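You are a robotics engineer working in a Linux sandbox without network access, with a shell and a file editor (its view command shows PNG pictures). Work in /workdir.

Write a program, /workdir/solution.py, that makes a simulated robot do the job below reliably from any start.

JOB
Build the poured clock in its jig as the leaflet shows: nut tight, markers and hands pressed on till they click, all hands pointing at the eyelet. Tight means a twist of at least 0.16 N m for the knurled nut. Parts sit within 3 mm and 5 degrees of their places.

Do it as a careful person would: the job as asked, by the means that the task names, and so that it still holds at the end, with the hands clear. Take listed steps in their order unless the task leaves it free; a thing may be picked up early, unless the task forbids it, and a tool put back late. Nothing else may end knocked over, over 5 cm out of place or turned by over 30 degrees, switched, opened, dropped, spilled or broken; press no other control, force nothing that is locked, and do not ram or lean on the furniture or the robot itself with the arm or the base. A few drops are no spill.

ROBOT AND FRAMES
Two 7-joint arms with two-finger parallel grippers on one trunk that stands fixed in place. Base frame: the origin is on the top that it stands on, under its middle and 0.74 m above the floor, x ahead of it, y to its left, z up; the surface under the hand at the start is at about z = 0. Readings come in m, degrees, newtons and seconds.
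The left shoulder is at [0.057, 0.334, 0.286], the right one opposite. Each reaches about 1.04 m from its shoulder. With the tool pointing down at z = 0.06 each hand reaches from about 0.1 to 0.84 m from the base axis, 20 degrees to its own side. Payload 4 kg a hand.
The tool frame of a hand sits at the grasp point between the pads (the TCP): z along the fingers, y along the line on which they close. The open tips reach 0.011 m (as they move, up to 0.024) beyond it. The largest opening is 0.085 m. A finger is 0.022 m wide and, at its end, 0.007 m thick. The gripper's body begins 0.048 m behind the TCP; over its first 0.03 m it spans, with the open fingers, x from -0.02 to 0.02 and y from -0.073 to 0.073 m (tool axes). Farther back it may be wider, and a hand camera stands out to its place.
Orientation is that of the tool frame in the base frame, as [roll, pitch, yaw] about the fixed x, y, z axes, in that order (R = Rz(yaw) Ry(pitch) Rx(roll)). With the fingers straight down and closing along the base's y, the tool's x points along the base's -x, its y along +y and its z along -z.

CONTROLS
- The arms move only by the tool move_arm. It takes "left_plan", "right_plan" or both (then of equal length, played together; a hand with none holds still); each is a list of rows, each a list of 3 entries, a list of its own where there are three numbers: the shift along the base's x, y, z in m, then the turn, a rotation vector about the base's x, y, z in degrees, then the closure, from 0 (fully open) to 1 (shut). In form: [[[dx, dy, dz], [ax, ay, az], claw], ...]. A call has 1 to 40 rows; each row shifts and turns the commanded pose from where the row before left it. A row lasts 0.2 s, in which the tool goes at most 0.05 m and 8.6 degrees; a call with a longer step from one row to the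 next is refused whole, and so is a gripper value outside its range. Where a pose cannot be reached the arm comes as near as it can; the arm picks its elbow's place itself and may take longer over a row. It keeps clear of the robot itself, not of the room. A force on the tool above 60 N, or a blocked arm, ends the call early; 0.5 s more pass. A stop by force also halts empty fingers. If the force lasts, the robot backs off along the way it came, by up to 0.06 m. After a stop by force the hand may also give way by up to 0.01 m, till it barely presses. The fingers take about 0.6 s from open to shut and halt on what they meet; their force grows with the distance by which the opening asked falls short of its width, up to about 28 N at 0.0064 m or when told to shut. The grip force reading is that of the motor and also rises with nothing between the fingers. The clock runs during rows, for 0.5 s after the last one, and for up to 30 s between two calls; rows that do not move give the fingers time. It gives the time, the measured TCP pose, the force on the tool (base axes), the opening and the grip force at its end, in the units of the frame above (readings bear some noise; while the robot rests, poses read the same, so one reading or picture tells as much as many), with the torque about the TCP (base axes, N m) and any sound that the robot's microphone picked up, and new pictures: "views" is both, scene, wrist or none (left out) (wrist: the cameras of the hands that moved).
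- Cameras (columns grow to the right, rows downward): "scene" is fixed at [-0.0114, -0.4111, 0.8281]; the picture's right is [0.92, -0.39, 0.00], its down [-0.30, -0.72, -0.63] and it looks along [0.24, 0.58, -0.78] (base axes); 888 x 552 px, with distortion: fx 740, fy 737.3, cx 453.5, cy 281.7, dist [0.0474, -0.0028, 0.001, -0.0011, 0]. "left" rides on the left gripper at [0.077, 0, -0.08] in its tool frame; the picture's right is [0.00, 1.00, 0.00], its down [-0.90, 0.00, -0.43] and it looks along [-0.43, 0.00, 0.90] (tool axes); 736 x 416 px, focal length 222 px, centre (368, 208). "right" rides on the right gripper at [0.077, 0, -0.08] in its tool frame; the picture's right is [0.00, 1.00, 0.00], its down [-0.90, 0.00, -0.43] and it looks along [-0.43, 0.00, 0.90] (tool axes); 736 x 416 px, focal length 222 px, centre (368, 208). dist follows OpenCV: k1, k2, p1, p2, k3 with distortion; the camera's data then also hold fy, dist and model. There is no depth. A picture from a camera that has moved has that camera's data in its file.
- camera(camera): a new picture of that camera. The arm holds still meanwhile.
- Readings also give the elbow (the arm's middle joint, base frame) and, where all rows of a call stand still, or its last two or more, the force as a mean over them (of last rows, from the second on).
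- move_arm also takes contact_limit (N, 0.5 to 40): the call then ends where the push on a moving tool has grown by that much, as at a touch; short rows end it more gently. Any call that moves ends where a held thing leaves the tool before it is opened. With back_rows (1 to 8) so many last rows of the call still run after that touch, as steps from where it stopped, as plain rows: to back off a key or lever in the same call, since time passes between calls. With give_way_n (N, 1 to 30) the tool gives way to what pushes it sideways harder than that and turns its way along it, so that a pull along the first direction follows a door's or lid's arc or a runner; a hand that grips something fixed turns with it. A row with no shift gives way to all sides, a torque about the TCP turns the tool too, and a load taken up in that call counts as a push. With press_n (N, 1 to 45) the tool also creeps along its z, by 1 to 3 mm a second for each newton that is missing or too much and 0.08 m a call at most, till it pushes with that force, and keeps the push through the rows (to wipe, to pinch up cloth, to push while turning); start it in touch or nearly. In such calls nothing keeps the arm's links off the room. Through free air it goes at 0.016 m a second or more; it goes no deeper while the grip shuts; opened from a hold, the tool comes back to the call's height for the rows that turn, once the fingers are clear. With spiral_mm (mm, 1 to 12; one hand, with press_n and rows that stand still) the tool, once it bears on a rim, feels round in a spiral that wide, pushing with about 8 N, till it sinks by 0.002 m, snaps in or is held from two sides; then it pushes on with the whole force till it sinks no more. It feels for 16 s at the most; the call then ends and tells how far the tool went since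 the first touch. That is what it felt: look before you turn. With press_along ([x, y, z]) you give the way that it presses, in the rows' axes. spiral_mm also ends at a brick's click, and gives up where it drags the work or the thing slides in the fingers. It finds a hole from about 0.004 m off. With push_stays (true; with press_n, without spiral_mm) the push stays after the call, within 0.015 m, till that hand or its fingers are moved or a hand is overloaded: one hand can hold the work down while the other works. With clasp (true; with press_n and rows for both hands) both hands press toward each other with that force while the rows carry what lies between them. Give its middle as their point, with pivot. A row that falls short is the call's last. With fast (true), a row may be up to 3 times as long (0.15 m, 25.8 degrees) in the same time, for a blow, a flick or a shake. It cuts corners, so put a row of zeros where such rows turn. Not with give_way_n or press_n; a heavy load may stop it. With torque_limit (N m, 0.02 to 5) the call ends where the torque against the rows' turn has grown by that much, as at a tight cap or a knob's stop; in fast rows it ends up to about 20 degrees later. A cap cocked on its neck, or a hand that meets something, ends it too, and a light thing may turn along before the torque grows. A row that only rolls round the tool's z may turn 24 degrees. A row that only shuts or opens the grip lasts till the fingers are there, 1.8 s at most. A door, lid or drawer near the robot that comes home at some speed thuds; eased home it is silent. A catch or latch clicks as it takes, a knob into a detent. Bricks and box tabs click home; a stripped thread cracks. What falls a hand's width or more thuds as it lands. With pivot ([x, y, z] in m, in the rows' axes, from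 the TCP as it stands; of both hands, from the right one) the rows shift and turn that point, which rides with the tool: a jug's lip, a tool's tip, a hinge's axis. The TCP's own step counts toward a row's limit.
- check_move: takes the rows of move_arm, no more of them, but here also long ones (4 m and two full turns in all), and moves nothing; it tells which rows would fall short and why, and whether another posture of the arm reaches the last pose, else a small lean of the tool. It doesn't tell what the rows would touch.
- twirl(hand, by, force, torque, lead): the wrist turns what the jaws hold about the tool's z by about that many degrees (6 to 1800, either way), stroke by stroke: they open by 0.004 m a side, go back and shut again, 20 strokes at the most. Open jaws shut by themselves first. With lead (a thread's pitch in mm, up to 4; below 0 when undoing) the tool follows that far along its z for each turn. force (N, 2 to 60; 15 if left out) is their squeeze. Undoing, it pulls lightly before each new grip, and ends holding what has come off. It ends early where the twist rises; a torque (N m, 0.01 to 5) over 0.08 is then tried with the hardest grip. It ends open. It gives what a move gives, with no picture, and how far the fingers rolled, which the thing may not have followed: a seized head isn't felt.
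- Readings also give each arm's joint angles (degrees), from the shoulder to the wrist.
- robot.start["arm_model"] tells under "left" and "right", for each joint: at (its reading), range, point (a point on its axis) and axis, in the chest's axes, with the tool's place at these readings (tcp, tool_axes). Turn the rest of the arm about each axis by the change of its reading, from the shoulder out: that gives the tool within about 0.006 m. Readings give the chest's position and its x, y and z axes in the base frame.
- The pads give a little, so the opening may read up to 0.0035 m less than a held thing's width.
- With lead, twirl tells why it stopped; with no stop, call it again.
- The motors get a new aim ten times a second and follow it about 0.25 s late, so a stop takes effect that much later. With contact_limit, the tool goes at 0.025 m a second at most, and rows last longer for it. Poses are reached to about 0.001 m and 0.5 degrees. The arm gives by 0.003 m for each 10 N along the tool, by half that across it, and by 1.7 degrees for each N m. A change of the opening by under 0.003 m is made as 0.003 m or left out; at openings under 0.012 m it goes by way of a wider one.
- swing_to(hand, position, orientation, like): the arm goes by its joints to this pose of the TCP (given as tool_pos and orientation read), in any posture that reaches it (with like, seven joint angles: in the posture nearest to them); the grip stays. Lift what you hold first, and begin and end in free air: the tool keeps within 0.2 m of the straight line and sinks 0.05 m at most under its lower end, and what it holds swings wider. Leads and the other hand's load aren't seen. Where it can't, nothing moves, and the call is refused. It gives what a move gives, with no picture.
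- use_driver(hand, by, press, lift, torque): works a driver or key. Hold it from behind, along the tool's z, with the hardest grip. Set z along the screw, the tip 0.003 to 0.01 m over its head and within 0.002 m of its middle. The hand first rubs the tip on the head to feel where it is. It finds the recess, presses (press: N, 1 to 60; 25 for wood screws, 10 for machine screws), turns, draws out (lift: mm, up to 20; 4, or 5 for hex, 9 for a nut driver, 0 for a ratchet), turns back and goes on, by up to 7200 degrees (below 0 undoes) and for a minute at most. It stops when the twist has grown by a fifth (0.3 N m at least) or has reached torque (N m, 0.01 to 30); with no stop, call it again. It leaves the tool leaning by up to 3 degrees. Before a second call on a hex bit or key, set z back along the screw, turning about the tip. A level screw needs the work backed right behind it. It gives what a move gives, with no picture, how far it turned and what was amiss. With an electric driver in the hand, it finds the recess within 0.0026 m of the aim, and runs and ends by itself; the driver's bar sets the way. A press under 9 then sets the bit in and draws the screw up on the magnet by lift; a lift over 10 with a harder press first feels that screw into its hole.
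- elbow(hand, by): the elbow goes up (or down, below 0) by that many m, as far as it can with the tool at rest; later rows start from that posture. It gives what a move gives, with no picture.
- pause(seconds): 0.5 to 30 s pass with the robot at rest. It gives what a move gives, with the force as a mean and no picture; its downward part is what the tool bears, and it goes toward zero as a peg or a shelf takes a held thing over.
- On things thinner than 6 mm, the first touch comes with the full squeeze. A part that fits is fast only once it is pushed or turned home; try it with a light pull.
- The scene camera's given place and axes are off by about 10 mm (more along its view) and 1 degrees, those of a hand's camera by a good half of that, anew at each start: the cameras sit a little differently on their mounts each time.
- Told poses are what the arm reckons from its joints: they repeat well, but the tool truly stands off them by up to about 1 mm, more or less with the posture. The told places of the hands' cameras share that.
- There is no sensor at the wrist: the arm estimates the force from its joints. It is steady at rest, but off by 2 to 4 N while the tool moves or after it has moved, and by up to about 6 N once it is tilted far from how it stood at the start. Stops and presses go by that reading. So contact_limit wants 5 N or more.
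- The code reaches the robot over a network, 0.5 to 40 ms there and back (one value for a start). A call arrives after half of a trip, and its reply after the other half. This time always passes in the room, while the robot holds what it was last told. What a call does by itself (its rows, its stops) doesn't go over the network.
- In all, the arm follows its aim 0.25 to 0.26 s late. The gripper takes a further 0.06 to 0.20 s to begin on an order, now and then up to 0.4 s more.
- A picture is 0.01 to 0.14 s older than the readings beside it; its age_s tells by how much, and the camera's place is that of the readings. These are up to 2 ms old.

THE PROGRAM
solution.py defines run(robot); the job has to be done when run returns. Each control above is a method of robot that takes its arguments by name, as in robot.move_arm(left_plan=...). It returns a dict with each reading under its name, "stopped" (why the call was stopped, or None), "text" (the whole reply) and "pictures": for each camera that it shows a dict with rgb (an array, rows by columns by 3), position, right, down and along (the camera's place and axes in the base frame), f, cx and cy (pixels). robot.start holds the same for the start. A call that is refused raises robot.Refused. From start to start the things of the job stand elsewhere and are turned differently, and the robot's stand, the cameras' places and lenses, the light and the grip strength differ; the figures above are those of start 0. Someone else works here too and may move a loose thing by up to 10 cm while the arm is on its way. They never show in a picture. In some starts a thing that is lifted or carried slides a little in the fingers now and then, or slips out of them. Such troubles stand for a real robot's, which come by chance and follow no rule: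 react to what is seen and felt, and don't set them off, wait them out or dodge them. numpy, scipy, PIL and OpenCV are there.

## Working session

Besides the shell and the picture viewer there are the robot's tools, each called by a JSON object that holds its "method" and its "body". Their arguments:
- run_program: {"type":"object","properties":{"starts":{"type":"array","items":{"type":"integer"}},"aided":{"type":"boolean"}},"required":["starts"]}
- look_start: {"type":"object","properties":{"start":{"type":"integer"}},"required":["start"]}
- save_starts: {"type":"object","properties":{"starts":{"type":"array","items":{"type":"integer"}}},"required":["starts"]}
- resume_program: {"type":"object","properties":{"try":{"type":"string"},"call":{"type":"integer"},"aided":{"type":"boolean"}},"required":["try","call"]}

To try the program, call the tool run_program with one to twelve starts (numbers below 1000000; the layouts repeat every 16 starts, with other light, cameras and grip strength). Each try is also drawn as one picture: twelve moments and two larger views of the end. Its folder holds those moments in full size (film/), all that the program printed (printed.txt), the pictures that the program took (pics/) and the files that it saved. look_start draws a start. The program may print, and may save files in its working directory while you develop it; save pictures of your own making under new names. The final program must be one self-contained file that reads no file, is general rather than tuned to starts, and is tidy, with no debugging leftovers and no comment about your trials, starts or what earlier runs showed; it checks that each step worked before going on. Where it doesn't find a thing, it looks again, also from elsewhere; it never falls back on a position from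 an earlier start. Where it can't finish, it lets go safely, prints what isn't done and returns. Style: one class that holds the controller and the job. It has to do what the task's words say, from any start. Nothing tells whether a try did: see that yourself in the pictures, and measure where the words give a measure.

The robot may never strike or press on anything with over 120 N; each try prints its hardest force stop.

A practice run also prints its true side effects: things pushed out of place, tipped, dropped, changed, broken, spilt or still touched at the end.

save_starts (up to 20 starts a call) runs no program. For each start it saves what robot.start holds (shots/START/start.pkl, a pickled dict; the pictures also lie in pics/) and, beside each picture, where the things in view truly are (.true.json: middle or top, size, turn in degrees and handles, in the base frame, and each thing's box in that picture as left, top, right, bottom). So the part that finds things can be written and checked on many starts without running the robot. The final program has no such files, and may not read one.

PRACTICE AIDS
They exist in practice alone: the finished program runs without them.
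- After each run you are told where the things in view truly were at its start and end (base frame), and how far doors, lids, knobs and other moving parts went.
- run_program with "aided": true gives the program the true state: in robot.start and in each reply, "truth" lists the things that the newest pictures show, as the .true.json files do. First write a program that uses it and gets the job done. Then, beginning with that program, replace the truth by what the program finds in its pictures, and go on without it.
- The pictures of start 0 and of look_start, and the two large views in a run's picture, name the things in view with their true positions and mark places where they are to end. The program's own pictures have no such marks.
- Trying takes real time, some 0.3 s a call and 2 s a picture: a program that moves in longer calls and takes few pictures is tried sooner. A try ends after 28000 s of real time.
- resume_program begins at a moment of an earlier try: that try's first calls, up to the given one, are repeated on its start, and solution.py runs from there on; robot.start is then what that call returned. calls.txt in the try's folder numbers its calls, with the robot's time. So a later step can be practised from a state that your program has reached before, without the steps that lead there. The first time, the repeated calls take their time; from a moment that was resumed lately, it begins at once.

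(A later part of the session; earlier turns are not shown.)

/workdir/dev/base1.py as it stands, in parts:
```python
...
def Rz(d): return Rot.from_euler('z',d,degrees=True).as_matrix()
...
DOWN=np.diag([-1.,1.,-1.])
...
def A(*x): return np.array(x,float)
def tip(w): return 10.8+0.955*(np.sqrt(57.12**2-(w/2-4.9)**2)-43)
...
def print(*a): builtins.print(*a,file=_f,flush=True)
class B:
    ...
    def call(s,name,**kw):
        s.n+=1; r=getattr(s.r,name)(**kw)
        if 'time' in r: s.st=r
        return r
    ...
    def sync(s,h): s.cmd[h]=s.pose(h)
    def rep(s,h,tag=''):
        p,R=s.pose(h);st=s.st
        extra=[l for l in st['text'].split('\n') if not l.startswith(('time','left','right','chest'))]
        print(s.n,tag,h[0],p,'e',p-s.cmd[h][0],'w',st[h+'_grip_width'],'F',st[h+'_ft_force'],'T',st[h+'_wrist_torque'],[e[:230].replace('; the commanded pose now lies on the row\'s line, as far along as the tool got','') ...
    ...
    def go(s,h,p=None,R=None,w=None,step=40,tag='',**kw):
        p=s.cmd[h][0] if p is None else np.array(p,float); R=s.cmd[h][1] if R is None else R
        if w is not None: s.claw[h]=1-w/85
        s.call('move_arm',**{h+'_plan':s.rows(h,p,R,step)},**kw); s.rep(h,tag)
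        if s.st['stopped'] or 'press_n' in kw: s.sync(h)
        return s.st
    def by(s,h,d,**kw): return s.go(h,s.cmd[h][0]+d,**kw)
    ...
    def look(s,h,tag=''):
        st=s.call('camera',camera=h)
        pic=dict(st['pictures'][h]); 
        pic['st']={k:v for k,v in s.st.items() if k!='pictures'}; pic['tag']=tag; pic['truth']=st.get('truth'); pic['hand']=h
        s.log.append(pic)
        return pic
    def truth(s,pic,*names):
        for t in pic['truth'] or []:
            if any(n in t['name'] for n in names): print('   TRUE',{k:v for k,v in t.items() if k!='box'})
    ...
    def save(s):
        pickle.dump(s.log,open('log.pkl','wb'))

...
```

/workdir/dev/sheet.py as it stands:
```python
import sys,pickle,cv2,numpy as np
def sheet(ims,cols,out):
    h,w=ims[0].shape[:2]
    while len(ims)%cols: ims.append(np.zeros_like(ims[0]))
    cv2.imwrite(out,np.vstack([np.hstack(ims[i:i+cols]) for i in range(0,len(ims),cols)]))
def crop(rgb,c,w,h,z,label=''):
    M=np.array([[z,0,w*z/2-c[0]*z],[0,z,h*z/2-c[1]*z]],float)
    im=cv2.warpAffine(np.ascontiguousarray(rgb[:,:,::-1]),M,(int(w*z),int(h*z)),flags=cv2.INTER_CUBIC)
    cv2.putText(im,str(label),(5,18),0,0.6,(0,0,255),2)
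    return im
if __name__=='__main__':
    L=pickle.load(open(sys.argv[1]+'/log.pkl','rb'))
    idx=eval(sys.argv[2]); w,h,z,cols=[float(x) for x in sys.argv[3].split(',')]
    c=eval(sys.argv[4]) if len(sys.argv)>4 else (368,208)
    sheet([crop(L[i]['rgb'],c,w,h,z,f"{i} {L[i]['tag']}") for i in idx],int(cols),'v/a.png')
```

View /workdir/v/a.png

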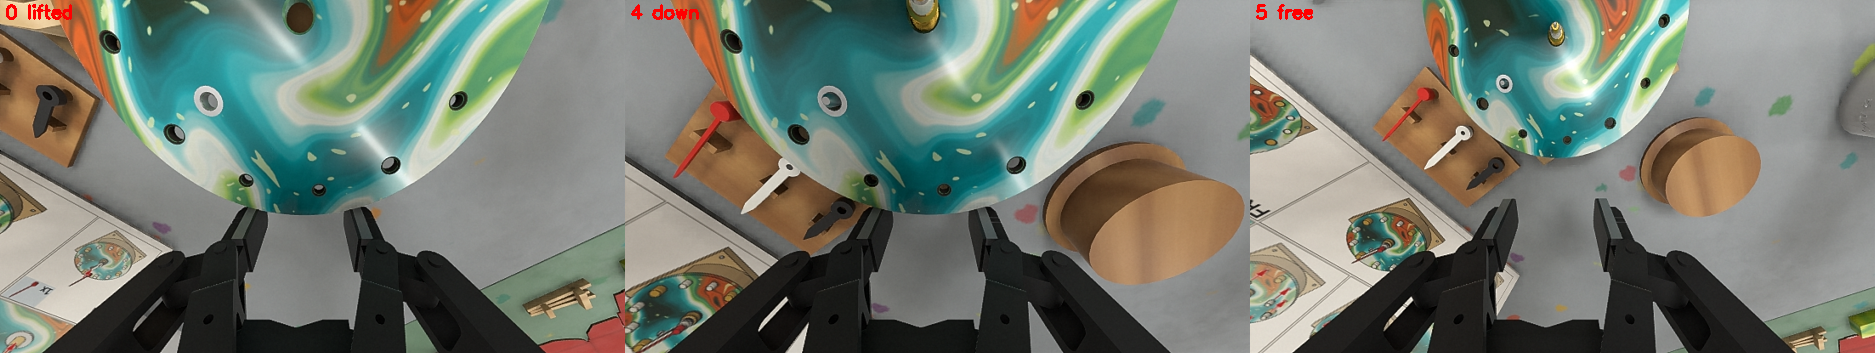

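```bash
cd /workdir
cat > dev/e6.py <<'E'
def run(robot):
    b=B(robot); L='left';R='right'
    b.go(L,[380,330,250]); b.go(R,[300,-50,150],DOWN,w=36)
    Rw=Rz(-23)@DOWN; J=A(314.4,100.4)
    b.go(R,[408.5,-112.9,80],Rw);b.go(R,[408.5,-112.9,17.2-2+tip(24)],step=15); b.go(R,w=0); b.go(R,[408.5,-112.9,130]); b.truth(b.look(R,'held'),'steel')
    b.go(R,[*J,130],DOWN);b.go(R,[*J,85+tip(24)],step=10); b.look(R,'over')
    b.go(R,[*J,50+tip(24)],step=4,contact_limit=5,tag='seat')
    b.go(R,w=36); b.go(R,[*J,130]); b.truth(b.look(R,'placed'),'steel')
    b.go(R,[387.9,-160.5,130],Rw);b.go(R,[387.9,-160.5,17+2+tip(23)],step=15); b.go(R,w=0); b.go(R,[387.9,-160.5,130]); b.truth(b.look(R,'held'),'nut')
    b.go(R,[*J,130],DOWN);b.go(R,[*J,87+tip(23)],step=10); b.look(R,'over')
    b.go(R,[*J,55+tip(23)],step=3,contact_limit=5,tag='seat'); b.truth(b.look(R,'on'),'nut')
    for k in range(3):
        b.call('twirl',hand=R,by=360,lead=2.0,torque=0.22);b.rep(R,'twirl');print(b.st['text'].split('\n')[-3:],b.st['right_orientation'],b.st['time']);b.truth(b.look(R,'tw'),'nut')
    b.save()
E
cat dev/base1.py dev/e6.py > solution.py
```

```text
(no output)
```

{"method": "resume_program", "body": {"try": "008_start0", "call": 82, "aided": true}}

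```text
start 0: the program ran to its end; ended at 191 s after 30 calls; force stops 0; side effects: none; picture: runs/009_start0/film.png
truly, at the start (base frame, m): clock movement middle [0.476, 0.229, 0.027], turned 13.0 degrees; poured clock face middle [0.26, 0.285, 0.048], turned -99.0 degrees; rubber washer middle [0.43, -0.066, 0.018], turned -113.0 degrees; steel washer middle [0.409, -0.113, 0.017], turned -113.0 degrees; large hour marker middle [0.147, 0.091, 0.008], turned 172.0 degrees; small hour marker middle [0.28, -0.081, 0.016], turned -90.0 degrees; small hour marker middle [0.191, -0.129, 0.008], turned -71.0 degrees; large hour marker middle [0.182, 0.0, 0.008], turned 153.0 degrees; small hour marker middle [0.359, -0.009, 0.008], turned 158.0 degrees; small hour marker middle [0.242, -0.081, 0.016], turned -90.0 degrees; large hour marker middle [0.092, -0.01, 0.008], turned -142.0 degrees; small hour marker middle [0.318, -0.157, 0.016], turned -90.0 degrees; small hour marker middle [0.145, 0.001, 0.008], turned 3.0 degrees; large hour marker middle [0.318, -0.081, 0.016], turned -90.0 degrees; small hour marker middle [0.121, -0.09, 0.008], turned -78.0 degrees; knurled nut middle [0.388, -0.161, 0.02], turned -113.0 degrees
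truly, at the end (base frame, m): clock movement middle [0.315, 0.1, 0.055], turned -1.0 degrees; poured clock face middle [0.315, 0.1, 0.05], turned -90.0 degrees; steel washer middle [0.315, 0.101, 0.054], turned -90.0 degrees; large hour marker middle [0.147, 0.091, 0.008], turned 172.0 degrees; small hour marker middle [0.28, -0.081, 0.016], turned -90.0 degrees; small hour marker middle [0.191, -0.129, 0.008], turned -71.0 degrees; large hour marker middle [0.182, 0.0, 0.008], turned 153.0 degrees; small hour marker middle [0.359, -0.009, 0.008], turned 158.0 degrees; small hour marker middle [0.242, -0.081, 0.016], turned -90.0 degrees; large hour marker middle [0.092, -0.01, 0.008], turned -142.0 degrees; small hour marker middle [0.318, -0.157, 0.016], turned -90.0 degrees; small hour marker middle [0.145, 0.001, 0.008], turned 3.0 degrees; large hour marker middle [0.318, -0.081, 0.016], turned -90.0 degrees; small hour marker middle [0.121, -0.09, 0.008], turned -78.0 degrees; small hour marker middle [0.175, -0.225, 0.008], turned -42.0 degrees; knurled nut middle [0.315, 0.1, 0.061], turned -89.0 degrees
```

```bash
cd /workdir; d=$(ls -d runs/*|tail -1); tail -n +4 $d/dbg.txt | cut -c1-500; python3 dev/sheet.py $d "[0,2,3,5,6,8]" 110,130,2.8,6 "(360,235)"
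```

```text
4  r [ 408.4 -112.7   38.2] e [-0.1   0.2  -0.86] w 0.0359 F [-0.6, -0.6, 0.9] T [0.15, -0.12, 0.08] 
5  r [ 408.3 -112.6   38.3] e [-0.2   0.3  -0.76] w 0.0233 F [-0.9, -0.6, 0.9] T [0.15, -0.16, 0.08] 
6  r [ 407.8 -113.3  130.5] e [-0.7 -0.4  0.5] w 0.0233 F [-0.6, -1.0, -0.7] T [0.23, -0.13, 0.01] 
   TRUE {'name': 'steel washer', 'centre': [0.409, -0.114, 0.109], 'size': [0.023, 0.023, 0.002], 'yaw': -113.0, 'tilt': 0, 'foot_top_z': [0.108, 0.11]}
8  r [314.1 100.9 129.1] e [-0.3  0.5 -0.9] w 0.0233 F [-1.3, -0.6, 0.2] T [0.15, -0.21, 0.1] 
9  r [313.6 100.9 108.3] e [-0.8   0.5  -0.56] w 0.0233 F [-0.5, -0.4, 0.6] T [0.11, -0.09, 0.08] 
11 seat r [313.6 100.9  77.1] e [-0.8   0.5   3.24] w 0.0233 F [-0.4, -0.2, 0.3] T [0.06, -0.15, 0.09] ['stopped in row 9 (right hand): the force on the tool changed by as much as was asked']
12  r [313.6 100.9  77. ] e [ 0.   0.  -0.1] w 0.0363 F [-0.5, 0.1, -0.3] T [0.08, -0.17, 0.09] 
13  r [314.6 100.2 129.7] e [ 0.2 -0.2 -0.3] w 0.0363 F [-1.1, -0.2, -1.0] T [0.12, -0.23, -0.07] 
   TRUE {'name': 'steel washer', 'centre': [0.315, 0.101, 0.054], 'size': [0.023, 0.023, 0.002], 'yaw': -90.0, 'tilt': 0, 'foot_top_z': [0.053, 0.055]}
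15  r [ 387.8 -161.3  129.7] e [-0.1 -0.8 -0.3] w 0.0363 F [-1.2, 0.3, 0.5] T [-0.01, -0.01, 0.01] 
16  r [ 388.4 -160.2   42.6] e [ 0.5   0.3  -0.32] w 0.0363 F [-0.7, 0.0, 0.0] T [-0.02, -0.12, 0.05] 
17  r [ 388.4 -160.2   42.5] e [ 0.5   0.3  -0.42] w 0.0226 F [-0.8, 0.1, 0.2] T [-0.04, -0.13, 0.05] 
18  r [ 387.9 -160.7  129.9] e [ 0.  -0.2 -0.1] w 0.0226 F [0.0, -1.0, 0.1] T [0.25, 0.06, -0.09] 
   TRUE {'name': 'knurled nut', 'centre': [0.388, -0.161, 0.107], 'size': [0.023, 0.023, 0.008], 'yaw': -113.0, 'tilt': 0, 'foot_top_z': [0.103, 0.111]}
20  r [314.2 101.  129.9] e [-0.2  0.6 -0.1] w 0.0226 F [-0.3, -0.5, -0.3] T [0.17, -0.12, -0.08] 
21  r [314.7 100.1 111. ] e [ 0.3  -0.3   0.08] w 0.0226 F [-0.4, -0.4, -0.2] T [0.07, -0.04, 0.13] 
23 seat r [315.3 100.5  87.1] e [0.9  0.1  8.18] w 0.0226 F [-0.9, -0.7, -0.9] T [0.09, -0.16, 0.06] ['stopped in row 11 (right hand): the force on the tool changed by as much as was asked']
   TRUE {'name': 'knurled nut', 'centre': [0.315, 0.1, 0.064], 'size': [0.023, 0.023, 0.008], 'yaw': -91.0, 'tilt': 0, 'foot_top_z': [0.06, 0.068]}
25 twirl r [315.2  99.7  86. ] e [-0.1 -0.8 -1.1] w 0.0348 F [-0.8, 0.2, 0.0] T [0.11, -0.03, 0.06] ['fingers rolled: 360.0', 'strokes: 3']
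['chest axes: [[1.0, 0.0, 0.0], [0.0, 1.0, 0.0], [0.0, 0.0, 1.0]]', 'fingers rolled: 360.0', 'strokes: 3'] [-179.9, -0.1, 0.0] 127.7
27 twirl r [315.   99.9  85.2] e [-0.3 -0.6 -1.9] w 0.0348 F [-0.6, 0.3, 0.3] T [-0.01, -0.09, 0.08] ['fingers rolled: 360.0', 'strokes: 4']
['chest axes: [[1.0, 0.0, 0.0], [0.0, 1.0, 0.0], [0.0, 0.0, 1.0]]', 'fingers rolled: 360.0', 'strokes: 4'] [-179.5, -0.1, -0.3] 159.3
29 twirl r [314.8 100.2  84.2] e [-0.5 -0.3 -2.9] w 0.0348 F [-2.3, -0.1, 1.0] T [0.03, -0.43, 0.04] ['fingers rolled: 360.0', 'strokes: 4']
['chest axes: [[1.0, 0.0, 0.0], [0.0, 1.0, 0.0], [0.0, 0.0, 1.0]]', 'fingers rolled: 360.0', 'strokes: 4'] [-179.1, 0.5, -0.8] 191.2
```

View /workdir/v/a.png

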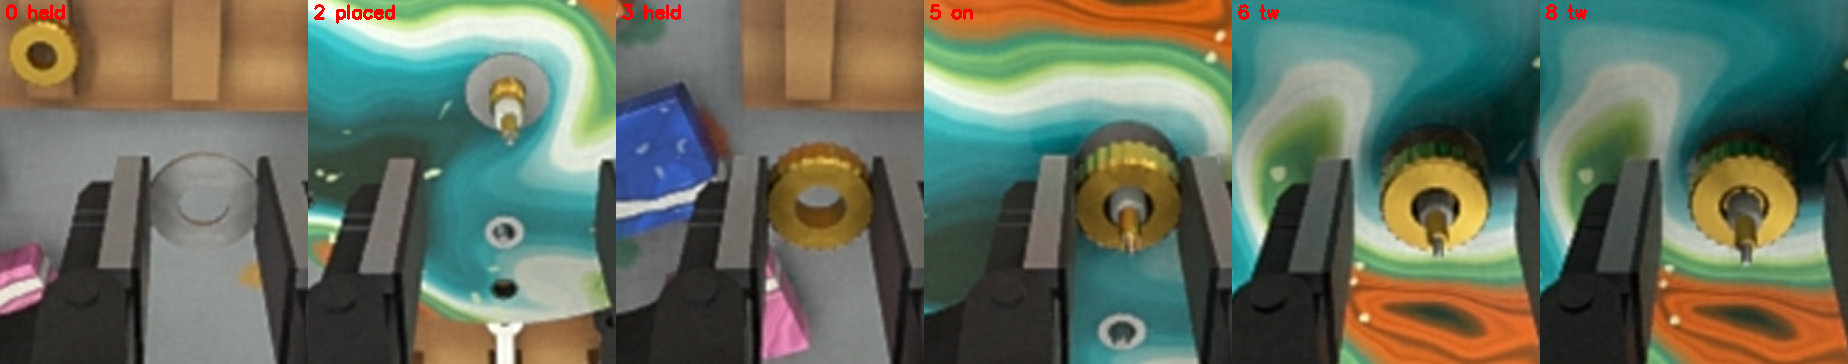

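```bash
cd /workdir; cat > dev/e7.py <<'E'
def run(robot):
    b=B(robot); L='left';R='right'
    b.call('twirl',hand=R,by=1440,lead=1.0,torque=0.22);b.rep(R,'twirl');print(b.st['right_orientation'],b.st['right_joint angles'],b.st['time']);b.truth(b.look(R,'tw'),'nut','face','mov')
    b.sync(R)
    b.go(R,w=0);
    for k in range(2):
        b.go(R,R=Rz(-6)@b.cmd[R][1],torque_limit=0.2,tag='test');print(b.st['right_orientation'])
    b.truth(b.look(R,'tw'),'nut','face','mov')
    b.go(R,w=36);b.by(R,[0,0,60])
    b.call('swing_to',hand=R,position=[0.3,-0.08,0.15],orientation=[180,0,180],like=[-8,40,-55,110,40,60,110]);b.sync(R);b.rep(R);print(b.st['right_joint angles'])
    J=A(314.4,100.4); off=A(-0.7,0.3)
    for (x,y,z,d,k,e,mode) in [(318,-81,9,16,0,0,0),(182,0,0,16,3,1.2,0),(280,-81,9,12,1,2.0,1),(242,-81,9,12,2,1.0,2)]:
        Q=Rz(0 if x>200 else 60)@DOWN
        b.go(R,[*(A(x,y)+off),120],Q,w=d+12);b.go(R,[*(A(x,y)+off),z+1.4+5+2.5+tip(d)],step=15);b.go(R,w=0);b.by(R,[0,0,100])
        H=J+74*A(np.cos(k*np.pi/6),np.sin(k*np.pi/6))+A(e,0)
        b.go(R,[*H,120],DOWN);b.go(R,[*H,54.4+7.5+2+tip(d)],step=15);b.look(R,'over')
        if mode==0:
            b.by(R,[0,0,-12],step=2,contact_limit=5,tag='touch');b.by(R,[0,0,-12],step=2,contact_limit=15,tag='push')
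        if mode==1:
            b.call('move_arm',right_plan=[[[0,0,0],[0,0,0],1]]*3,press_n=18,spiral_mm=3);b.rep(R,'spiral');b.sync(R)
        if mode==2:
            b.call('move_arm',right_plan=[[[0,0,0],[0,0,0],1]]*8,press_n=18);b.rep(R,'press');b.sync(R)
        b.go(R,w=d+10);b.by(R,[0,0,50])
        p=b.look(R,'done')
        for t in p['truth']:
            if 'marker' in t['name'] and t['centre'][2]>0.04: print('  TRUE',t['centre'],t['tilt'],t['foot_top_z'])
    b.go(R,[350,-150,200])
    for (x,y,yaw,d,top) in [(437.2,147.8,1.5,17,19.4),(438.3,101.8,1.5,14.5,19.4),(439.4,55.8,1.5,10,21.3)]:
        b.go(L,[x,y,130],Rz(yaw)@DOWN,w=d+12);b.truth(b.look(L,'pre'),'hand') if d==17 else 0;b.go(L,[x,y,14.5+tip(d)],step=15);b.go(L,w=0);b.go(L,[x,y,130])
        b.go(L,[315.1,99.6,130],DOWN);b.go(L,[315.1,99.6,85+tip(d)],step=10);b.look(L,'over')
        b.by(L,[0,0,-24],step=2,contact_limit=5,tag='touch');b.by(L,[0,0,-12],step=2,contact_limit=15,tag='push')
        b.go(L,w=d+10);b.go(L,[315.1,99.6,130]);b.truth(b.look(L,'done'),'hand')
    b.save()
E
cat dev/base1.py dev/e7.py > solution.py
```

```text
(no output)
```

{"method": "resume_program", "body": {"try": "009_start0", "call": 112, "aided": true}}

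```text
start 0: the program ran to its end; ended at 341 s after 93 calls; force stops 0; side effects: none; picture: runs/010_start0/film.png
truly, at the start (base frame, m): clock movement middle [0.476, 0.229, 0.027], turned 13.0 degrees; poured clock face middle [0.26, 0.285, 0.048], turned -99.0 degrees; rubber washer middle [0.43, -0.066, 0.018], turned -113.0 degrees; steel washer middle [0.409, -0.113, 0.017], turned -113.0 degrees; large hour marker middle [0.147, 0.091, 0.008], turned 172.0 degrees; small hour marker middle [0.28, -0.081, 0.016], turned -90.0 degrees; small hour marker middle [0.191, -0.129, 0.008], turned -71.0 degrees; large hour marker middle [0.182, 0.0, 0.008], turned 153.0 degrees; small hour marker middle [0.359, -0.009, 0.008], turned 158.0 degrees; small hour marker middle [0.242, -0.081, 0.016], turned -90.0 degrees; large hour marker middle [0.092, -0.01, 0.008], turned -142.0 degrees; small hour marker middle [0.318, -0.157, 0.016], turned -90.0 degrees; small hour marker middle [0.145, 0.001, 0.008], turned 3.0 degrees; large hour marker middle [0.318, -0.081, 0.016], turned -90.0 degrees; small hour marker middle [0.121, -0.09, 0.008], turned -78.0 degrees; knurled nut middle [0.388, -0.161, 0.02], turned -113.0 degrees
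truly, at the end (base frame, m): poured clock face middle [0.315, 0.1, 0.05], turned -89.0 degrees; steel washer middle [0.315, 0.1, 0.054], turned -92.0 degrees; large hour marker middle [0.147, 0.091, 0.008], turned 172.0 degrees; small hour marker middle [0.378, 0.138, 0.055], turned -90.0 degrees; small hour marker middle [0.191, -0.129, 0.008], turned -71.0 degrees; large hour marker middle [0.314, 0.174, 0.055], turned 95.0 degrees; small hour marker middle [0.359, -0.009, 0.008], turned 158.0 degrees; small hour marker middle [0.343, 0.165, 0.059], turned -89.0 degrees; large hour marker middle [0.092, -0.01, 0.008], turned -142.0 degrees; small hour marker middle [0.318, -0.157, 0.016], turned -90.0 degrees; small hour marker middle [0.145, 0.001, 0.008], turned 3.0 degrees; large hour marker middle [0.389, 0.101, 0.055], turned -74.0 degrees; small hour marker middle [0.121, -0.09, 0.008], turned -78.0 degrees; knurled nut middle [0.315, 0.1, 0.061], turned -61.0 degrees; hour hand middle [0.336, 0.1, 0.068], turned -90.0 degrees; minute hand middle [0.345, 0.1, 0.074], turned -89.0 degrees
```

```bash
cd /workdir; d=$(ls -d runs/*|tail -1); cat $d/dbg.txt | grep -v '^[0-9]*  [lr] ' | cut -c1-420; python3 dev/sheet.py $d "[2,4,6,8,9,11,12,13,14,15,16]" 130,150,2.4,6 "(360,225)"
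```

```text
1 twirl r [315.9  99.4  89.4] e [1.  0.  4.3] w 0.0067 F [-0.4, -0.6, 0.1] T [0.28, -0.21, 0.09] ['fingers rolled: 330.0', 'strokes: 3', 'stopped: the grip shut on nothing']
[-178.1, 0.0, 30.1] [55.6, 39.2, -3.9, 93.8, 1.1, 46.2, -29.2] 225.7
   TRUE {'name': 'clock movement', 'centre': [0.315, 0.099, 0.055], 'size': [0.056, 0.056, 0.055], 'yaw': 0.0, 'tilt': 0, 'foot_top_z': [0.028, 0.083]}
   TRUE {'name': 'poured clock face', 'centre': [0.315, 0.099, 0.05], 'size': [0.18, 0.18, 0.006], 'yaw': -89.0, 'tilt': 0, 'foot_top_z': [0.047, 0.053]}
   TRUE {'name': 'knurled nut', 'centre': [0.315, 0.099, 0.061], 'size': [0.023, 0.023, 0.008], 'yaw': -61.0, 'tilt': 0, 'foot_top_z': [0.057, 0.065]}
4 test r [315.9  99.6  89.5] e [0.  0.2 0.1] w 0.0067 F [-0.7, 0.5, 0.5] T [0.0, -0.16, 0.06] 
[-178.1, -0.1, 24.0]
5 test r [315.6  99.7  89.4] e [-0.3  0.3  0. ] w 0.0067 F [-1.4, -0.3, 1.3] T [0.07, -0.25, 0.06] 
[-178.2, 0.0, 18.3]
   TRUE {'name': 'clock movement', 'centre': [0.315, 0.1, 0.055], 'size': [0.056, 0.056, 0.055], 'yaw': -1.0, 'tilt': 0, 'foot_top_z': [0.028, 0.083]}
   TRUE {'name': 'poured clock face', 'centre': [0.315, 0.099, 0.05], 'size': [0.18, 0.18, 0.006], 'yaw': -90.0, 'tilt': 0, 'foot_top_z': [0.047, 0.053]}
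   TRUE {'name': 'knurled nut', 'centre': [0.315, 0.1, 0.061], 'size': [0.023, 0.023, 0.008], 'yaw': -62.0, 'tilt': 0, 'foot_top_z': [0.057, 0.065]}
[2.5, 31.1, -60.9, 116.9, 34.8, 52.3, 97.4]
17 touch r [388.9 100.   82.8] e [ 0.5 -0.4  6.7] w 0.0159 F [0.1, -1.4, 1.6] T [0.21, -0.04, 0.01] ['stopped in row 6 (right hand): the force on the tool changed by as much as was asked']
18 push r [388.7 100.2  81.3] e [-0.2  0.2 10.5] w 0.0159 F [-1.8, -1.0, -0.7] T [0.13, -0.25, -0.02] ['heard: snap', 'stopped in row 6 (right hand): the force on the tool changed by as much as was asked']
  TRUE [0.389, 0.1, 0.055] 0 [0.048, 0.063]
29 touch r [315.8 174.2  84.4] e [ 0.2 -0.2  8.3] w 0.0159 F [-0.1, -0.1, 0.1] T [0.1, 0.05, 0.1] ['stopped in row 4 (right hand): the force on the tool changed by as much as was asked']
30 push r [315.8 174.4  81.2] e [0.  0.2 8.8] w 0.0159 F [-0.8, -1.5, 1.5] T [0.24, -0.04, 0.0] ['heard: snap', 'stopped in row 6 (right hand): the force on the tool changed by as much as was asked']
  TRUE [0.316, 0.175, 0.055] 0 [0.048, 0.063]
  TRUE [0.389, 0.1, 0.055] 0 [0.048, 0.063]
41 spiral r [377.3 137.5  79.9] e [-3.19  0.1  -8.27] w 0.0126 F [-0.8, -1.8, 1.4] T [0.18, -0.19, 0.08] ['the right tool went since the first touch: [-0.004, -0.001, -0.0055]', 'heard: snap', 'stopped in row 3 (right hand): it sank and bears again, or is held from two sides; the commanded pose is now the measured one']
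  TRUE [0.378, 0.137, 0.055] 0 [0.048, 0.063]
  TRUE [0.314, 0.174, 0.055] 0 [0.048, 0.063]
  TRUE [0.389, 0.101, 0.055] 0 [0.048, 0.063]
52 press r [353.2 165.1  85.4] e [ 0.8   0.61 -2.77] w 0.0126 F [-3.3, -4.4, 17.5] T [-0.24, -0.07, 0.04] 
  TRUE [0.378, 0.137, 0.055] 0 [0.048, 0.063]
  TRUE [0.314, 0.174, 0.055] 0 [0.048, 0.063]
  TRUE [0.343, 0.165, 0.059] 90 [0.053, 0.066]
  TRUE [0.389, 0.101, 0.055] 0 [0.048, 0.063]
   TRUE {'name': 'hour hand', 'centre': [0.458, 0.149, 0.017], 'size': [0.016, 0.058, 0.006], 'yaw': -89.0, 'tilt': 0, 'foot_top_z': [0.014, 0.02]}
65 touch l [314.8 100.   95.3] e [-0.3   0.4  10.12] w 0.0163 F [0.0, -0.5, 2.8] T [-0.08, 0.07, 0.08] ['stopped in row 9 (left hand): the force on the tool changed by as much as was asked']
66 push l [314.7  99.3  89. ] e [-0.1 -0.7  5.7] w 0.0163 F [-0.1, -0.3, 1.0] T [-0.08, -0.05, 0.06] ['stopped in row 6 (left hand): the force on the tool changed by as much as was asked']
   TRUE {'name': 'hour hand', 'centre': [0.336, 0.099, 0.068], 'size': [0.016, 0.058, 0.006], 'yaw': -90.0, 'tilt': 5, 'foot_top_z': [0.062, 0.073]}
77 touch l [315.2  99.4  98. ] e [ 0.1  -0.2  12.76] w 0.0141 F [0.9, -1.9, 4.1] T [0.12, 0.16, 0.01] ['stopped in row 8 (left hand): the force on the tool changed by as much as was asked']
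78 push l [315.2  99.5  96.7] e [ 0.   0.1 10.7] w 0.0141 F [0.1, -1.1, 1.2] T [0.05, 0.04, -0.04] ['heard: snap, snap', 'stopped in row 4 (left hand): the force on the tool changed by as much as was asked']
   TRUE {'name': 'hour hand', 'centre': [0.336, 0.1, 0.068], 'size': [0.016, 0.058, 0.006], 'yaw': -90.0, 'tilt': 0, 'foot_top_z': [0.065, 0.071]}
89 touch l [315.5  99.5 103.1] e [ 0.4  -0.1  17.82] w 0.0118 F [-0.4, -1.1, 3.0] T [-0.05, -0.02, 0.1] ['stopped in row 6 (left hand): the force on the tool changed by as much as was asked']
90 push l [315.5  99.8 101.7] e [ 0.   0.3 10.6] w 0.0118 F [-0.3, -1.8, 2.6] T [0.19, -0.06, 0.06] ['heard: snap', 'stopped in row 5 (left hand): the force on the tool changed by as much as was asked']
   TRUE {'name': 'hour hand', 'centre': [0.336, 0.1, 0.068], 'size': [0.016, 0.058, 0.006], 'yaw': -90.0, 'tilt': 0, 'foot_top_z': [0.065, 0.071]}
```

View /workdir/v/a.png

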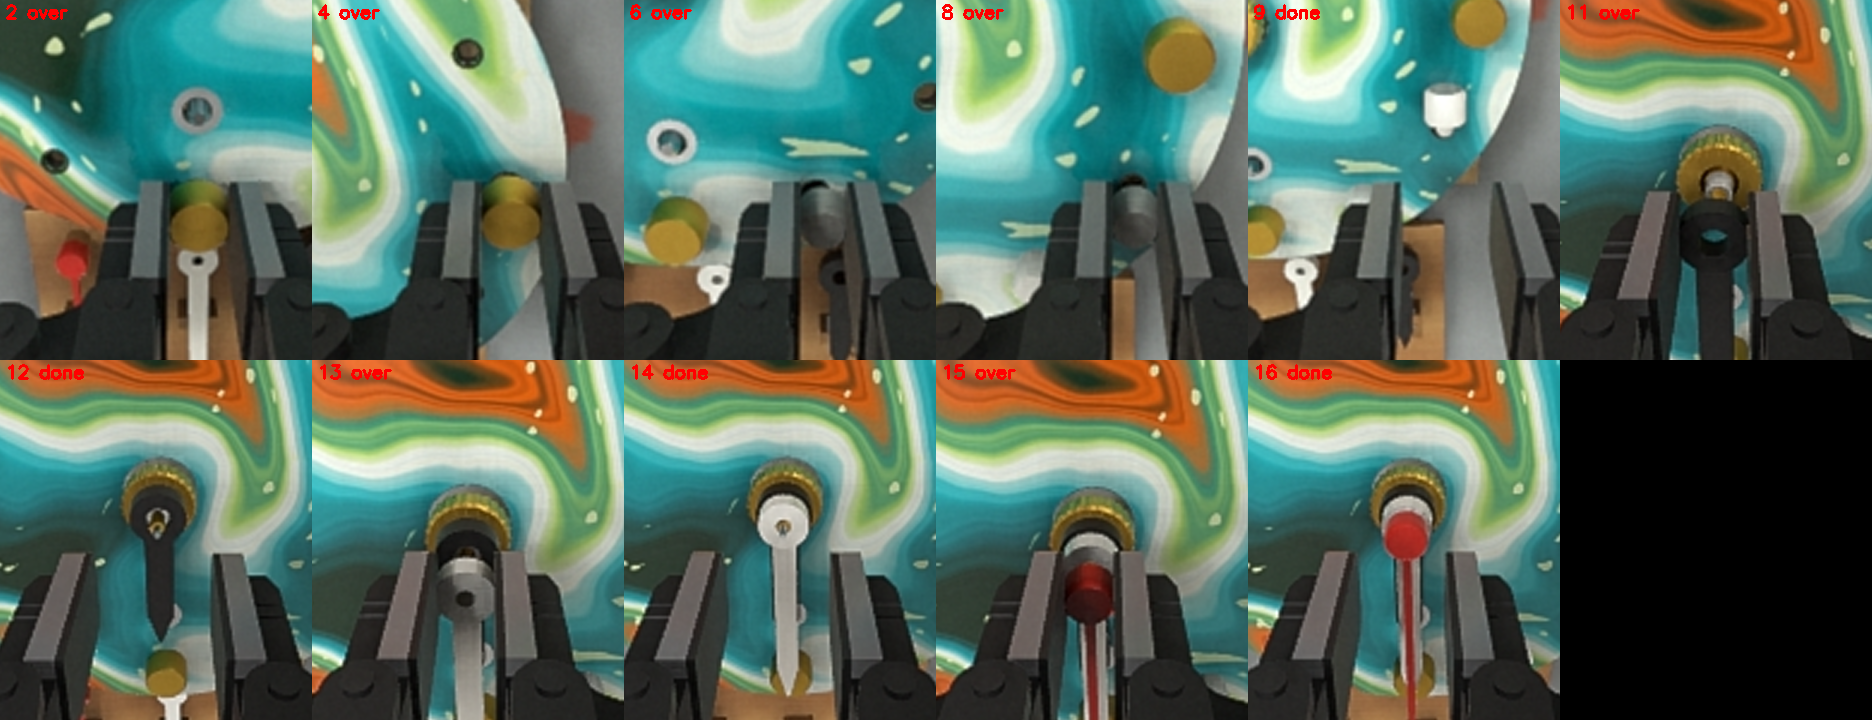

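```bash
cd /workdir
cat > dev/e8.py <<'E'
def run(robot):
    b=B(robot); L='left';R='right'
    b.claw[R]=1.0
    def room():
        return [v for k,v in b.st.items() if 'allow' in k], b.st['right_joint angles']
    def roll(deg,dz,per=20,**kw):
        n=int(np.ceil(abs(deg)/per))
        b.call('move_arm',right_plan=[[[0,0,dz/n/1000],[0,0,-deg/n],b.claw[R]]]*n,**kw); b.rep(R,'roll%d'%deg)
        print('     ',b.st['right_orientation'],room(),b.st['time'])
    def grip(w): 
        b.claw[R]=1-w/85; b.call('move_arm',right_plan=[[[0,0,0],[0,0,0],b.claw[R]]])
    print(room())
    roll(60,-1)
    for k in range(7):
        grip(33);roll(-260,0,per=24);grip(0);roll(260,-260/360,torque_limit=0.2)
        if b.st['stopped']: break
    b.truth(b.look(R,'tw'),'nut','face','mov')
    grip(33);roll(-120,0,per=24);grip(0)
    for k in range(24):
        roll(5,0)
        if k%4==3: b.truth(b.look(R,'tw'),'nut')
    b.save()
E
cat dev/base1.py dev/e8.py > solution.py
```

```text
(no output)
```

{"method": "resume_program", "body": {"try": "009_start0", "call": 106, "aided": true}}

```text
start 0: the program ran to its end; ended at 211 s after 63 calls; force stops 0; side effects: clock washer is still touched; clock nut is still touched; picture: runs/011_start0/film.png
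truly, at the start (base frame, m): clock movement middle [0.476, 0.229, 0.027], turned 13.0 degrees; poured clock face middle [0.26, 0.285, 0.048], turned -99.0 degrees; rubber washer middle [0.43, -0.066, 0.018], turned -113.0 degrees; steel washer middle [0.409, -0.113, 0.017], turned -113.0 degrees; large hour marker middle [0.147, 0.091, 0.008], turned 172.0 degrees; small hour marker middle [0.28, -0.081, 0.016], turned -90.0 degrees; small hour marker middle [0.191, -0.129, 0.008], turned -71.0 degrees; large hour marker middle [0.182, 0.0, 0.008], turned 153.0 degrees; small hour marker middle [0.359, -0.009, 0.008], turned 158.0 degrees; small hour marker middle [0.242, -0.081, 0.016], turned -90.0 degrees; large hour marker middle [0.092, -0.01, 0.008], turned -142.0 degrees; small hour marker middle [0.318, -0.157, 0.016], turned -90.0 degrees; small hour marker middle [0.145, 0.001, 0.008], turned 3.0 degrees; large hour marker middle [0.318, -0.081, 0.016], turned -90.0 degrees; small hour marker middle [0.121, -0.09, 0.008], turned -78.0 degrees; knurled nut middle [0.388, -0.161, 0.02], turned -113.0 degrees
truly, at the end (base frame, m): clock movement middle [0.315, 0.1, 0.055], turned -1.0 degrees; poured clock face middle [0.315, 0.1, 0.05], turned -90.0 degrees; steel washer middle [0.315, 0.1, 0.054], turned -102.0 degrees; large hour marker middle [0.147, 0.091, 0.008], turned 172.0 degrees; large hour marker middle [0.182, 0.0, 0.008], turned 153.0 degrees; large hour marker middle [0.092, -0.01, 0.008], turned -142.0 degrees; small hour marker middle [0.318, -0.157, 0.016], turned -90.0 degrees; small hour marker middle [0.145, 0.001, 0.008], turned 3.0 degrees; large hour marker middle [0.318, -0.081, 0.016], turned -90.0 degrees; small hour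 marker middle [0.121, -0.09, 0.008], turned -78.0 degrees; small hour marker middle [0.175, -0.225, 0.008], turned -42.0 degrees; knurled nut middle [0.315, 0.1, 0.059], turned 65.0 degrees; hour hand middle [0.458, 0.149, 0.017], turned -89.0 degrees; minute hand middle [0.468, 0.103, 0.017], turned -89.0 degrees; second hand middle [0.473, 0.057, 0.018], turned -89.0 degrees; hands board middle [0.472, 0.103, 0.009], turned -89.0 degrees
```

```bash
cd /workdir; d=$(ls -d runs/*|tail -1); cat $d/dbg.txt | sed 's/ e \[[^]]*\]//; s/.size.: \[[^]]*\]//' | awk '/roll/{printf "%s",$0;next}{print}' | tr -s ' '| cut -c1-330
```

```text
([], [37.1, 46.0, -37.4, 91.9, 32.8, 53.5, 94.0])
1 roll60 r [314.7 100.4 87. ] w 0.0226 F [-1.2, 0.3, 2.6] T [-0.03, -0.05, 0.14] [179.9, -0.2, 119.9] ([[290.0, -160.0]], [62.1, 39.6, 4.8, 93.3, -4.3, 47.1, 64.4]) 107.0
3 roll-260 r [315.2 99.7 85.9] w 0.0329 F [-0.5, 0.1, 0.9] T [0.05, -0.08, 0.04] [-179.9, -0.1, -68.1] ([[350.0, 0.0]], [25.4, 91.4, -110.0, 91.6, 90.9, 110.1, 175.4]) 112.4
5 roll260 r [315. 100.1 84.9] w 0.0233 F [-0.3, -0.5, 1.2] T [0.15, -0.05, 0.08] [179.9, -0.2, 31.7] ([[200.0, -250.0]], [89.4, 48.5, 51.5, 94.6, -43.1, 58.6, 8.0]) 117.2
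7 roll-260 r [315. 99.6 84.2] w 0.0333 F [-1.6, -0.8, -0.8] T [0.19, -0.16, 0.0] [179.8, 0.0, -68.3] ([[350.0, 0.0]], [25.0, 90.7, -108.8, 91.4, 90.0, 108.8, 175.4]) 122.4
9 roll260 r [315. 99.7 82.9] w 0.0233 F [-1.5, 1.2, 0.1] T [-0.07, -0.09, -0.07] [180.0, -0.1, 31.8] ([[200.0, -250.0]], [90.2, 49.6, 53.6, 94.6, -45.2, 59.8, 9.7]) 128.1
11 roll-260 r [314.9 98.8 82.9] w 0.0333 F [0.1, 1.2, -0.2] T [-0.11, 0.1, -0.01] [179.8, 0.0, -68.2] ([[350.0, 0.0]], [25.2, 91.7, -109.8, 91.7, 90.9, 109.9, 175.3]) 133.5
13 roll260 r [314.5 99.9 81.8] w 0.0229 F [0.3, -0.9, -0.3] T [0.24, -0.03, 0.05] [179.7, -0.1, 31.5] ([[200.0, -250.0]], [89.4, 48.8, 51.3, 94.5, -43.2, 58.5, 7.7]) 138.9
15 roll-260 r [315.1 99. 81.4] w 0.0329 F [0.0, -0.5, -0.7] T [0.12, -0.03, 0.04] [-180.0, 0.0, -68.2] ([[350.0, 0.0]], [25.8, 93.3, -111.9, 92.0, 92.7, 112.0, 175.2]) 144.4
17 roll260 r [314.9 100.1 80.5] w 0.0233 F [-0.4, 0.1, 1.9] T [0.06, -0.16, 0.08] [180.0, 0.0, 31.9] ([[200.0, -250.0]], [87.3, 47.6, 47.6, 94.5, -40.6, 56.6, 6.3]) 149.9
19 roll-260 r [314.6 98.8 79.7] w 0.0333 F [-0.6, -0.1, 0.4] T [0.14, 0.0, -0.01] [179.8, 0.1, -68.0] ([[350.0, 0.0]], [25.9, 93.8, -112.3, 92.0, 93.1, 112.3, 175.4]) 155.5
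21 roll260 r [314.8 99.8 79.8] w 0.0233 F [-2.0, 1.0, 2.3] T [0.07, -0.03, -0.08] [-180.0, -0.3, 31.9] ([[200.0, -250.0]], [86.9, 47.1, 46.5, 94.9, -40.0, 55.6, 5.8]) 161.6
23 roll-260 r [316.1 98.8 78.6] w 0.0333 F [-0.3, -0.1, 0.8] T [-0.03, -0.01, 0.03] [179.8, 0.0, -68.1] ([[350.0, 0.0]], [24.9, 91.8, -109.1, 91.8, 91.0, 109.2, 175.6]) 168.1
25 roll260 r [315.1 100.3 78.8] w 0.0226 F [1.3, -0.7, 0.1] T [0.1, 0.0, 0.02] [179.9, -0.2, 31.7] ([[200.0, -250.0]], [89.6, 49.4, 52.0, 94.8, -44.4, 58.4, 8.9]) 174.7
27 roll-260 r [315.1 98.3 76.7] w 0.0329 F [-1.6, -1.7, 0.9] T [0.27, -0.2, 0.01] [179.8, -0.1, -68.4] ([[350.0, 0.0]], [24.7, 91.4, -108.3, 92.0, 90.6, 108.3, 175.2]) 181.9
29 roll260 r [316.5 100.1 78.2] w 0.0233 F [-2.5, 0.5, 2.8] T [0.07, -0.33, 0.04] [-179.8, -0.5, 31.8] ([[200.0, -250.0]], [89.7, 49.6, 52.5, 95.1, -45.3, 58.3, 9.9]) 189.5
 TRUE {'name': 'clock movement', 'centre': [0.316, 0.099, 0.055], , 'yaw': 0.0, 'tilt': 0, 'foot_top_z': [0.028, 0.083]}
 TRUE {'name': 'poured clock face', 'centre': [0.315, 0.099, 0.05], , 'yaw': -89.0, 'tilt': 0, 'foot_top_z': [0.047, 0.053]}
 TRUE {'name': 'knurled nut', 'centre': [0.316, 0.099, 0.059], , 'yaw': -170.0, 'tilt': 0, 'foot_top_z': [0.055, 0.063]}
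32 roll-120 r [315.6 99.3 76.7] w 0.0333 F [-1.1, 0.9, 0.2] T [-0.12, -0.08, 0.01] [179.7, 0.1, 152.0] ([[320.0, -130.0]], [40.3, 45.1, -31.1, 93.0, 28.8, 49.9, 69.2]) 192.7
34 roll5 r [314.7 100.2 78.2] w 0.0233 F [-0.9, 0.4, 3.6] T [-0.04, -0.13, -0.01] [179.8, 0.0, 147.2] ([[310.0, -140.0]], [41.1, 44.6, -30.0, 92.8, 27.5, 49.8, 65.4]) 194.5
35 roll5 r [314.7 100.2 78.2] w 0.0229 F [0.3, 0.2, 2.4] T [0.12, 0.03, 0.04] [179.7, 0.0, 142.1] ([[310.0, -140.0]], [41.8, 44.3, -28.7, 92.9, 26.3, 49.4, 61.2]) 195.2
36 roll5 r [314.6 100.2 78.2] w 0.0229 F [0.1, 0.9, 2.6] T [0.05, 0.05, 0.02] [179.7, 0.0, 137.3] ([[300.0, -150.0]], [42.5, 44.0, -27.4, 92.9, 25.1, 49.1, 57.3]) 195.9
37 roll5 r [314.7 100.2 78.2] w 0.0229 F [0.3, 0.4, 2.9] T [-0.05, 0.02, 0.06] [179.8, 0.0, 132.3] ([[300.0, -150.0]], [43.3, 43.7, -26.2, 92.9, 24.0, 48.8, 53.2]) 196.6
 TRUE {'name': 'knurled nut', 'centre': [0.315, 0.1, 0.059], , 'yaw': 169.0, 'tilt': 0, 'foot_top_z': [0.055, 0.063]}
39 roll5 r [314.7 100.2 78.2] w 0.0229 F [-0.9, 0.3, 3.5] T [-0.12, -0.11, 0.0] [179.7, 0.0, 127.1] ([[290.0, -160.0]], [44.1, 43.4, -24.8, 93.0, 22.8, 48.4, 49.0]) 197.3
40 roll5 r [314.7 100.2 78.2] w 0.0229 F [-0.5, 1.1, 3.8] T [-0.16, -0.06, -0.03] [179.7, -0.1, 122.1] ([[290.0, -160.0]], [44.8, 43.1, -23.5, 93.1, 21.6, 48.1, 45.0]) 198.1
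41 roll5 r [314.7 100.2 78.2] w 0.0229 F [0.2, -0.3, 3.3] T [0.12, 0.05, -0.08] [179.7, -0.2, 117.1] ([[280.0, -170.0]], [45.5, 42.8, -22.2, 93.2, 20.4, 47.7, 40.9]) 198.8
42 roll5 r [314.8 100.2 78.2] w 0.0229 F [-0.8, -0.2, 3.6] T [0.12, -0.22, -0.06] [179.6, -0.3, 112.4] ([[280.0, -170.0]], [46.2, 42.5, -21.0, 93.3, 19.3, 47.3, 37.2]) 199.5
 TRUE {'name': 'knurled nut', 'centre': [0.315, 0.1, 0.059], , 'yaw': 149.0, 'tilt': 0, 'foot_top_z': [0.055, 0.063]}
44 roll5 r [314.8 100.3 78.2] w 0.0229 F [0.1, 0.0, 4.0] T [0.11, -0.08, -0.08] [179.7, -0.3, 107.2] ([[270.0, -180.0]], [47.1, 42.3, -19.6, 93.2, 17.9, 47.2, 33.0]) 200.2
45 roll5 r [314.8 100.3 78.2] w 0.0229 F [-0.4, 0.9, 3.6] T [-0.11, -0.02, -0.08] [179.7, -0.4, 102.4] ([[270.0, -180.0]], [47.7, 42.0, -18.4, 93.4, 16.8, 46.7, 29.2]) 200.9
46 roll5 r [314.9 100.4 78.3] w 0.0229 F [0.1, 0.0, 4.5] T [0.05, -0.02, -0.01] [179.8, -0.3, 97.3] ([[260.0, -190.0]], [48.6, 41.9, -17.1, 93.2, 15.6, 46.8, 25.2]) 201.6
47 roll5 r [315. 100.3 78.3] w 0.0229 F [-0.3, -0.1, 4.7] T [-0.03, -0.03, -0.02] [179.9, -0.3, 92.1] ([[260.0, -190.0]], [49.4, 41.7, -15.7, 93.2, 14.2, 46.7, 21.1]) 202.3
 TRUE {'name': 'knurled nut', 'centre': [0.315, 0.1, 0.059], , 'yaw': 128.0, 'tilt': 0, 'foot_top_z': [0.055, 0.063]}
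49 roll5 r [315. 100.3 78.3] w 0.0229 F [-0.3, 0.5, 3.1] T [-0.01, -0.08, -0.01] [179.9, -0.4, 87.3] ([[250.0, -200.0]], [50.1, 41.5, -14.5, 93.4, 13.1, 46.3, 17.3]) 203.1
50 roll5 r [315.1 100.3 78.3] w 0.0229 F [-1.5, 0.0, 3.9] T [0.14, -0.27, -0.01] [180.0, -0.3, 82.1] ([[250.0, -200.0]], [51.0, 41.4, -13.1, 93.3, 11.8, 46.3, 13.1]) 203.8
51 roll5 r [315.1 100.4 78.2] w 0.0229 F [-1.0, 0.6, 4.5] T [0.05, -0.25, 0.04] [-180.0, -0.1, 77.1] ([[240.0, -210.0]], [51.8, 41.4, -11.7, 93.0, 10.6, 46.6, 9.1]) 204.5
52 roll5 r [315.1 100.3 78.2] w 0.0229 F [-0.5, -0.4, 4.3] T [0.06, -0.32, 0.06] [-180.0, -0.3, 72.0] ([[240.0, -210.0]], [52.6, 41.1, -10.4, 93.3, 9.4, 46.1, 5.0]) 205.2
 TRUE {'name': 'knurled nut', 'centre': [0.315, 0.1, 0.059], , 'yaw': 107.0, 'tilt': 0, 'foot_top_z': [0.055, 0.063]}
 TRUE {'name': 'minute hand', 'centre': [0.468, 0.103, 0.017], , 'yaw': -89.0, 'tilt': 0, 'foot_top_z': [0.014, 0.02]}
54 roll5 r [315.3 100.5 78. ] w 0.0229 F [-1.5, 0.5, 3.6] T [0.1, -0.21, 0.0] [180.0, -0.1, 67.2] ([[230.0, -220.0]], [53.5, 41.1, -9.1, 93.1, 8.2, 46.4, 1.2]) 205.9
55 roll5 r [315.3 100.4 78. ] w 0.0229 F [0.6, 1.0, 3.6] T [-0.02, 0.07, 0.0] [-179.9, -0.3, 62.1] ([[230.0, -220.0]], [54.2, 40.8, -7.7, 93.5, 6.9, 45.9, -2.8]) 206.7
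56 roll5 r [315.3 100.4 78.1] w 0.0229 F [-0.7, 0.3, 3.7] T [0.18, -0.05, -0.05] [179.9, -0.3, 57.0] ([[220.0, -230.0]], [55.3, 40.7, -6.2, 93.4, 5.8, 45.9, -7.0]) 207.4
57 roll5 r [315.3 100.4 78.1] w 0.0229 F [-0.3, 0.7, 4.2] T [0.2, -0.1, -0.03] [-180.0, 0.0, 52.2] ([[220.0, -230.0]], [56.0, 40.8, -5.0, 93.2, 4.5, 46.2, -10.7]) 208.1
 TRUE {'name': 'knurled nut', 'centre': [0.315, 0.1, 0.059], , 'yaw': 86.0, 'tilt': 0, 'foot_top_z': [0.055, 0.063]}
 TRUE {'name': 'minute hand', 'centre': [0.468, 0.103, 0.017], , 'yaw': -89.0, 'tilt': 0, 'foot_top_z': [0.014, 0.02]}
59 roll5 r [315.2 100.3 78.2] w 0.0229 F [0.5, 0.1, 3.3] T [0.22, 0.12, 0.0] [179.9, -0.4, 47.2] ([[210.0, -240.0]], [57.0, 40.5, -3.6, 93.6, 3.5, 45.6, -14.9]) 208.8
60 roll5 r [315.3 100.3 78.1] w 0.0229 F [-0.6, 0.5, 4.4] T [0.17, -0.17, -0.07] [-180.0, -0.2, 41.9] ([[210.0, -240.0]], [57.7, 40.5, -2.2, 93.5, 2.1, 45.8, -18.9]) 209.5
61 roll5 r [315.3 100.3 78.1] w 0.0229 F [-0.5, 0.3, 3.8] T [0.18, -0.1, -0.1] [180.0, 0.0, 37.1] ([[200.0, -250.0]], [58.5, 40.6, -1.0, 93.3, 0.9, 46.1, -22.7]) 210.2
62 roll5 r [315.2 100.3 78.1] w 0.0229 F [0.0, 0.2, 3.8] T [0.18, -0.09, -0.11] [179.8, -0.2, 32.0] ([[200.0, -250.0]], [59.7, 40.5, 0.6, 93.4, -0.2, 46.0, -27.1]) 211.1
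 TRUE {'name': 'knurled nut', 'centre': [0.315, 0.1, 0.059], , 'yaw': 65.0, 'tilt': 0, 'foot_top_z': [0.055, 0.063]}
```

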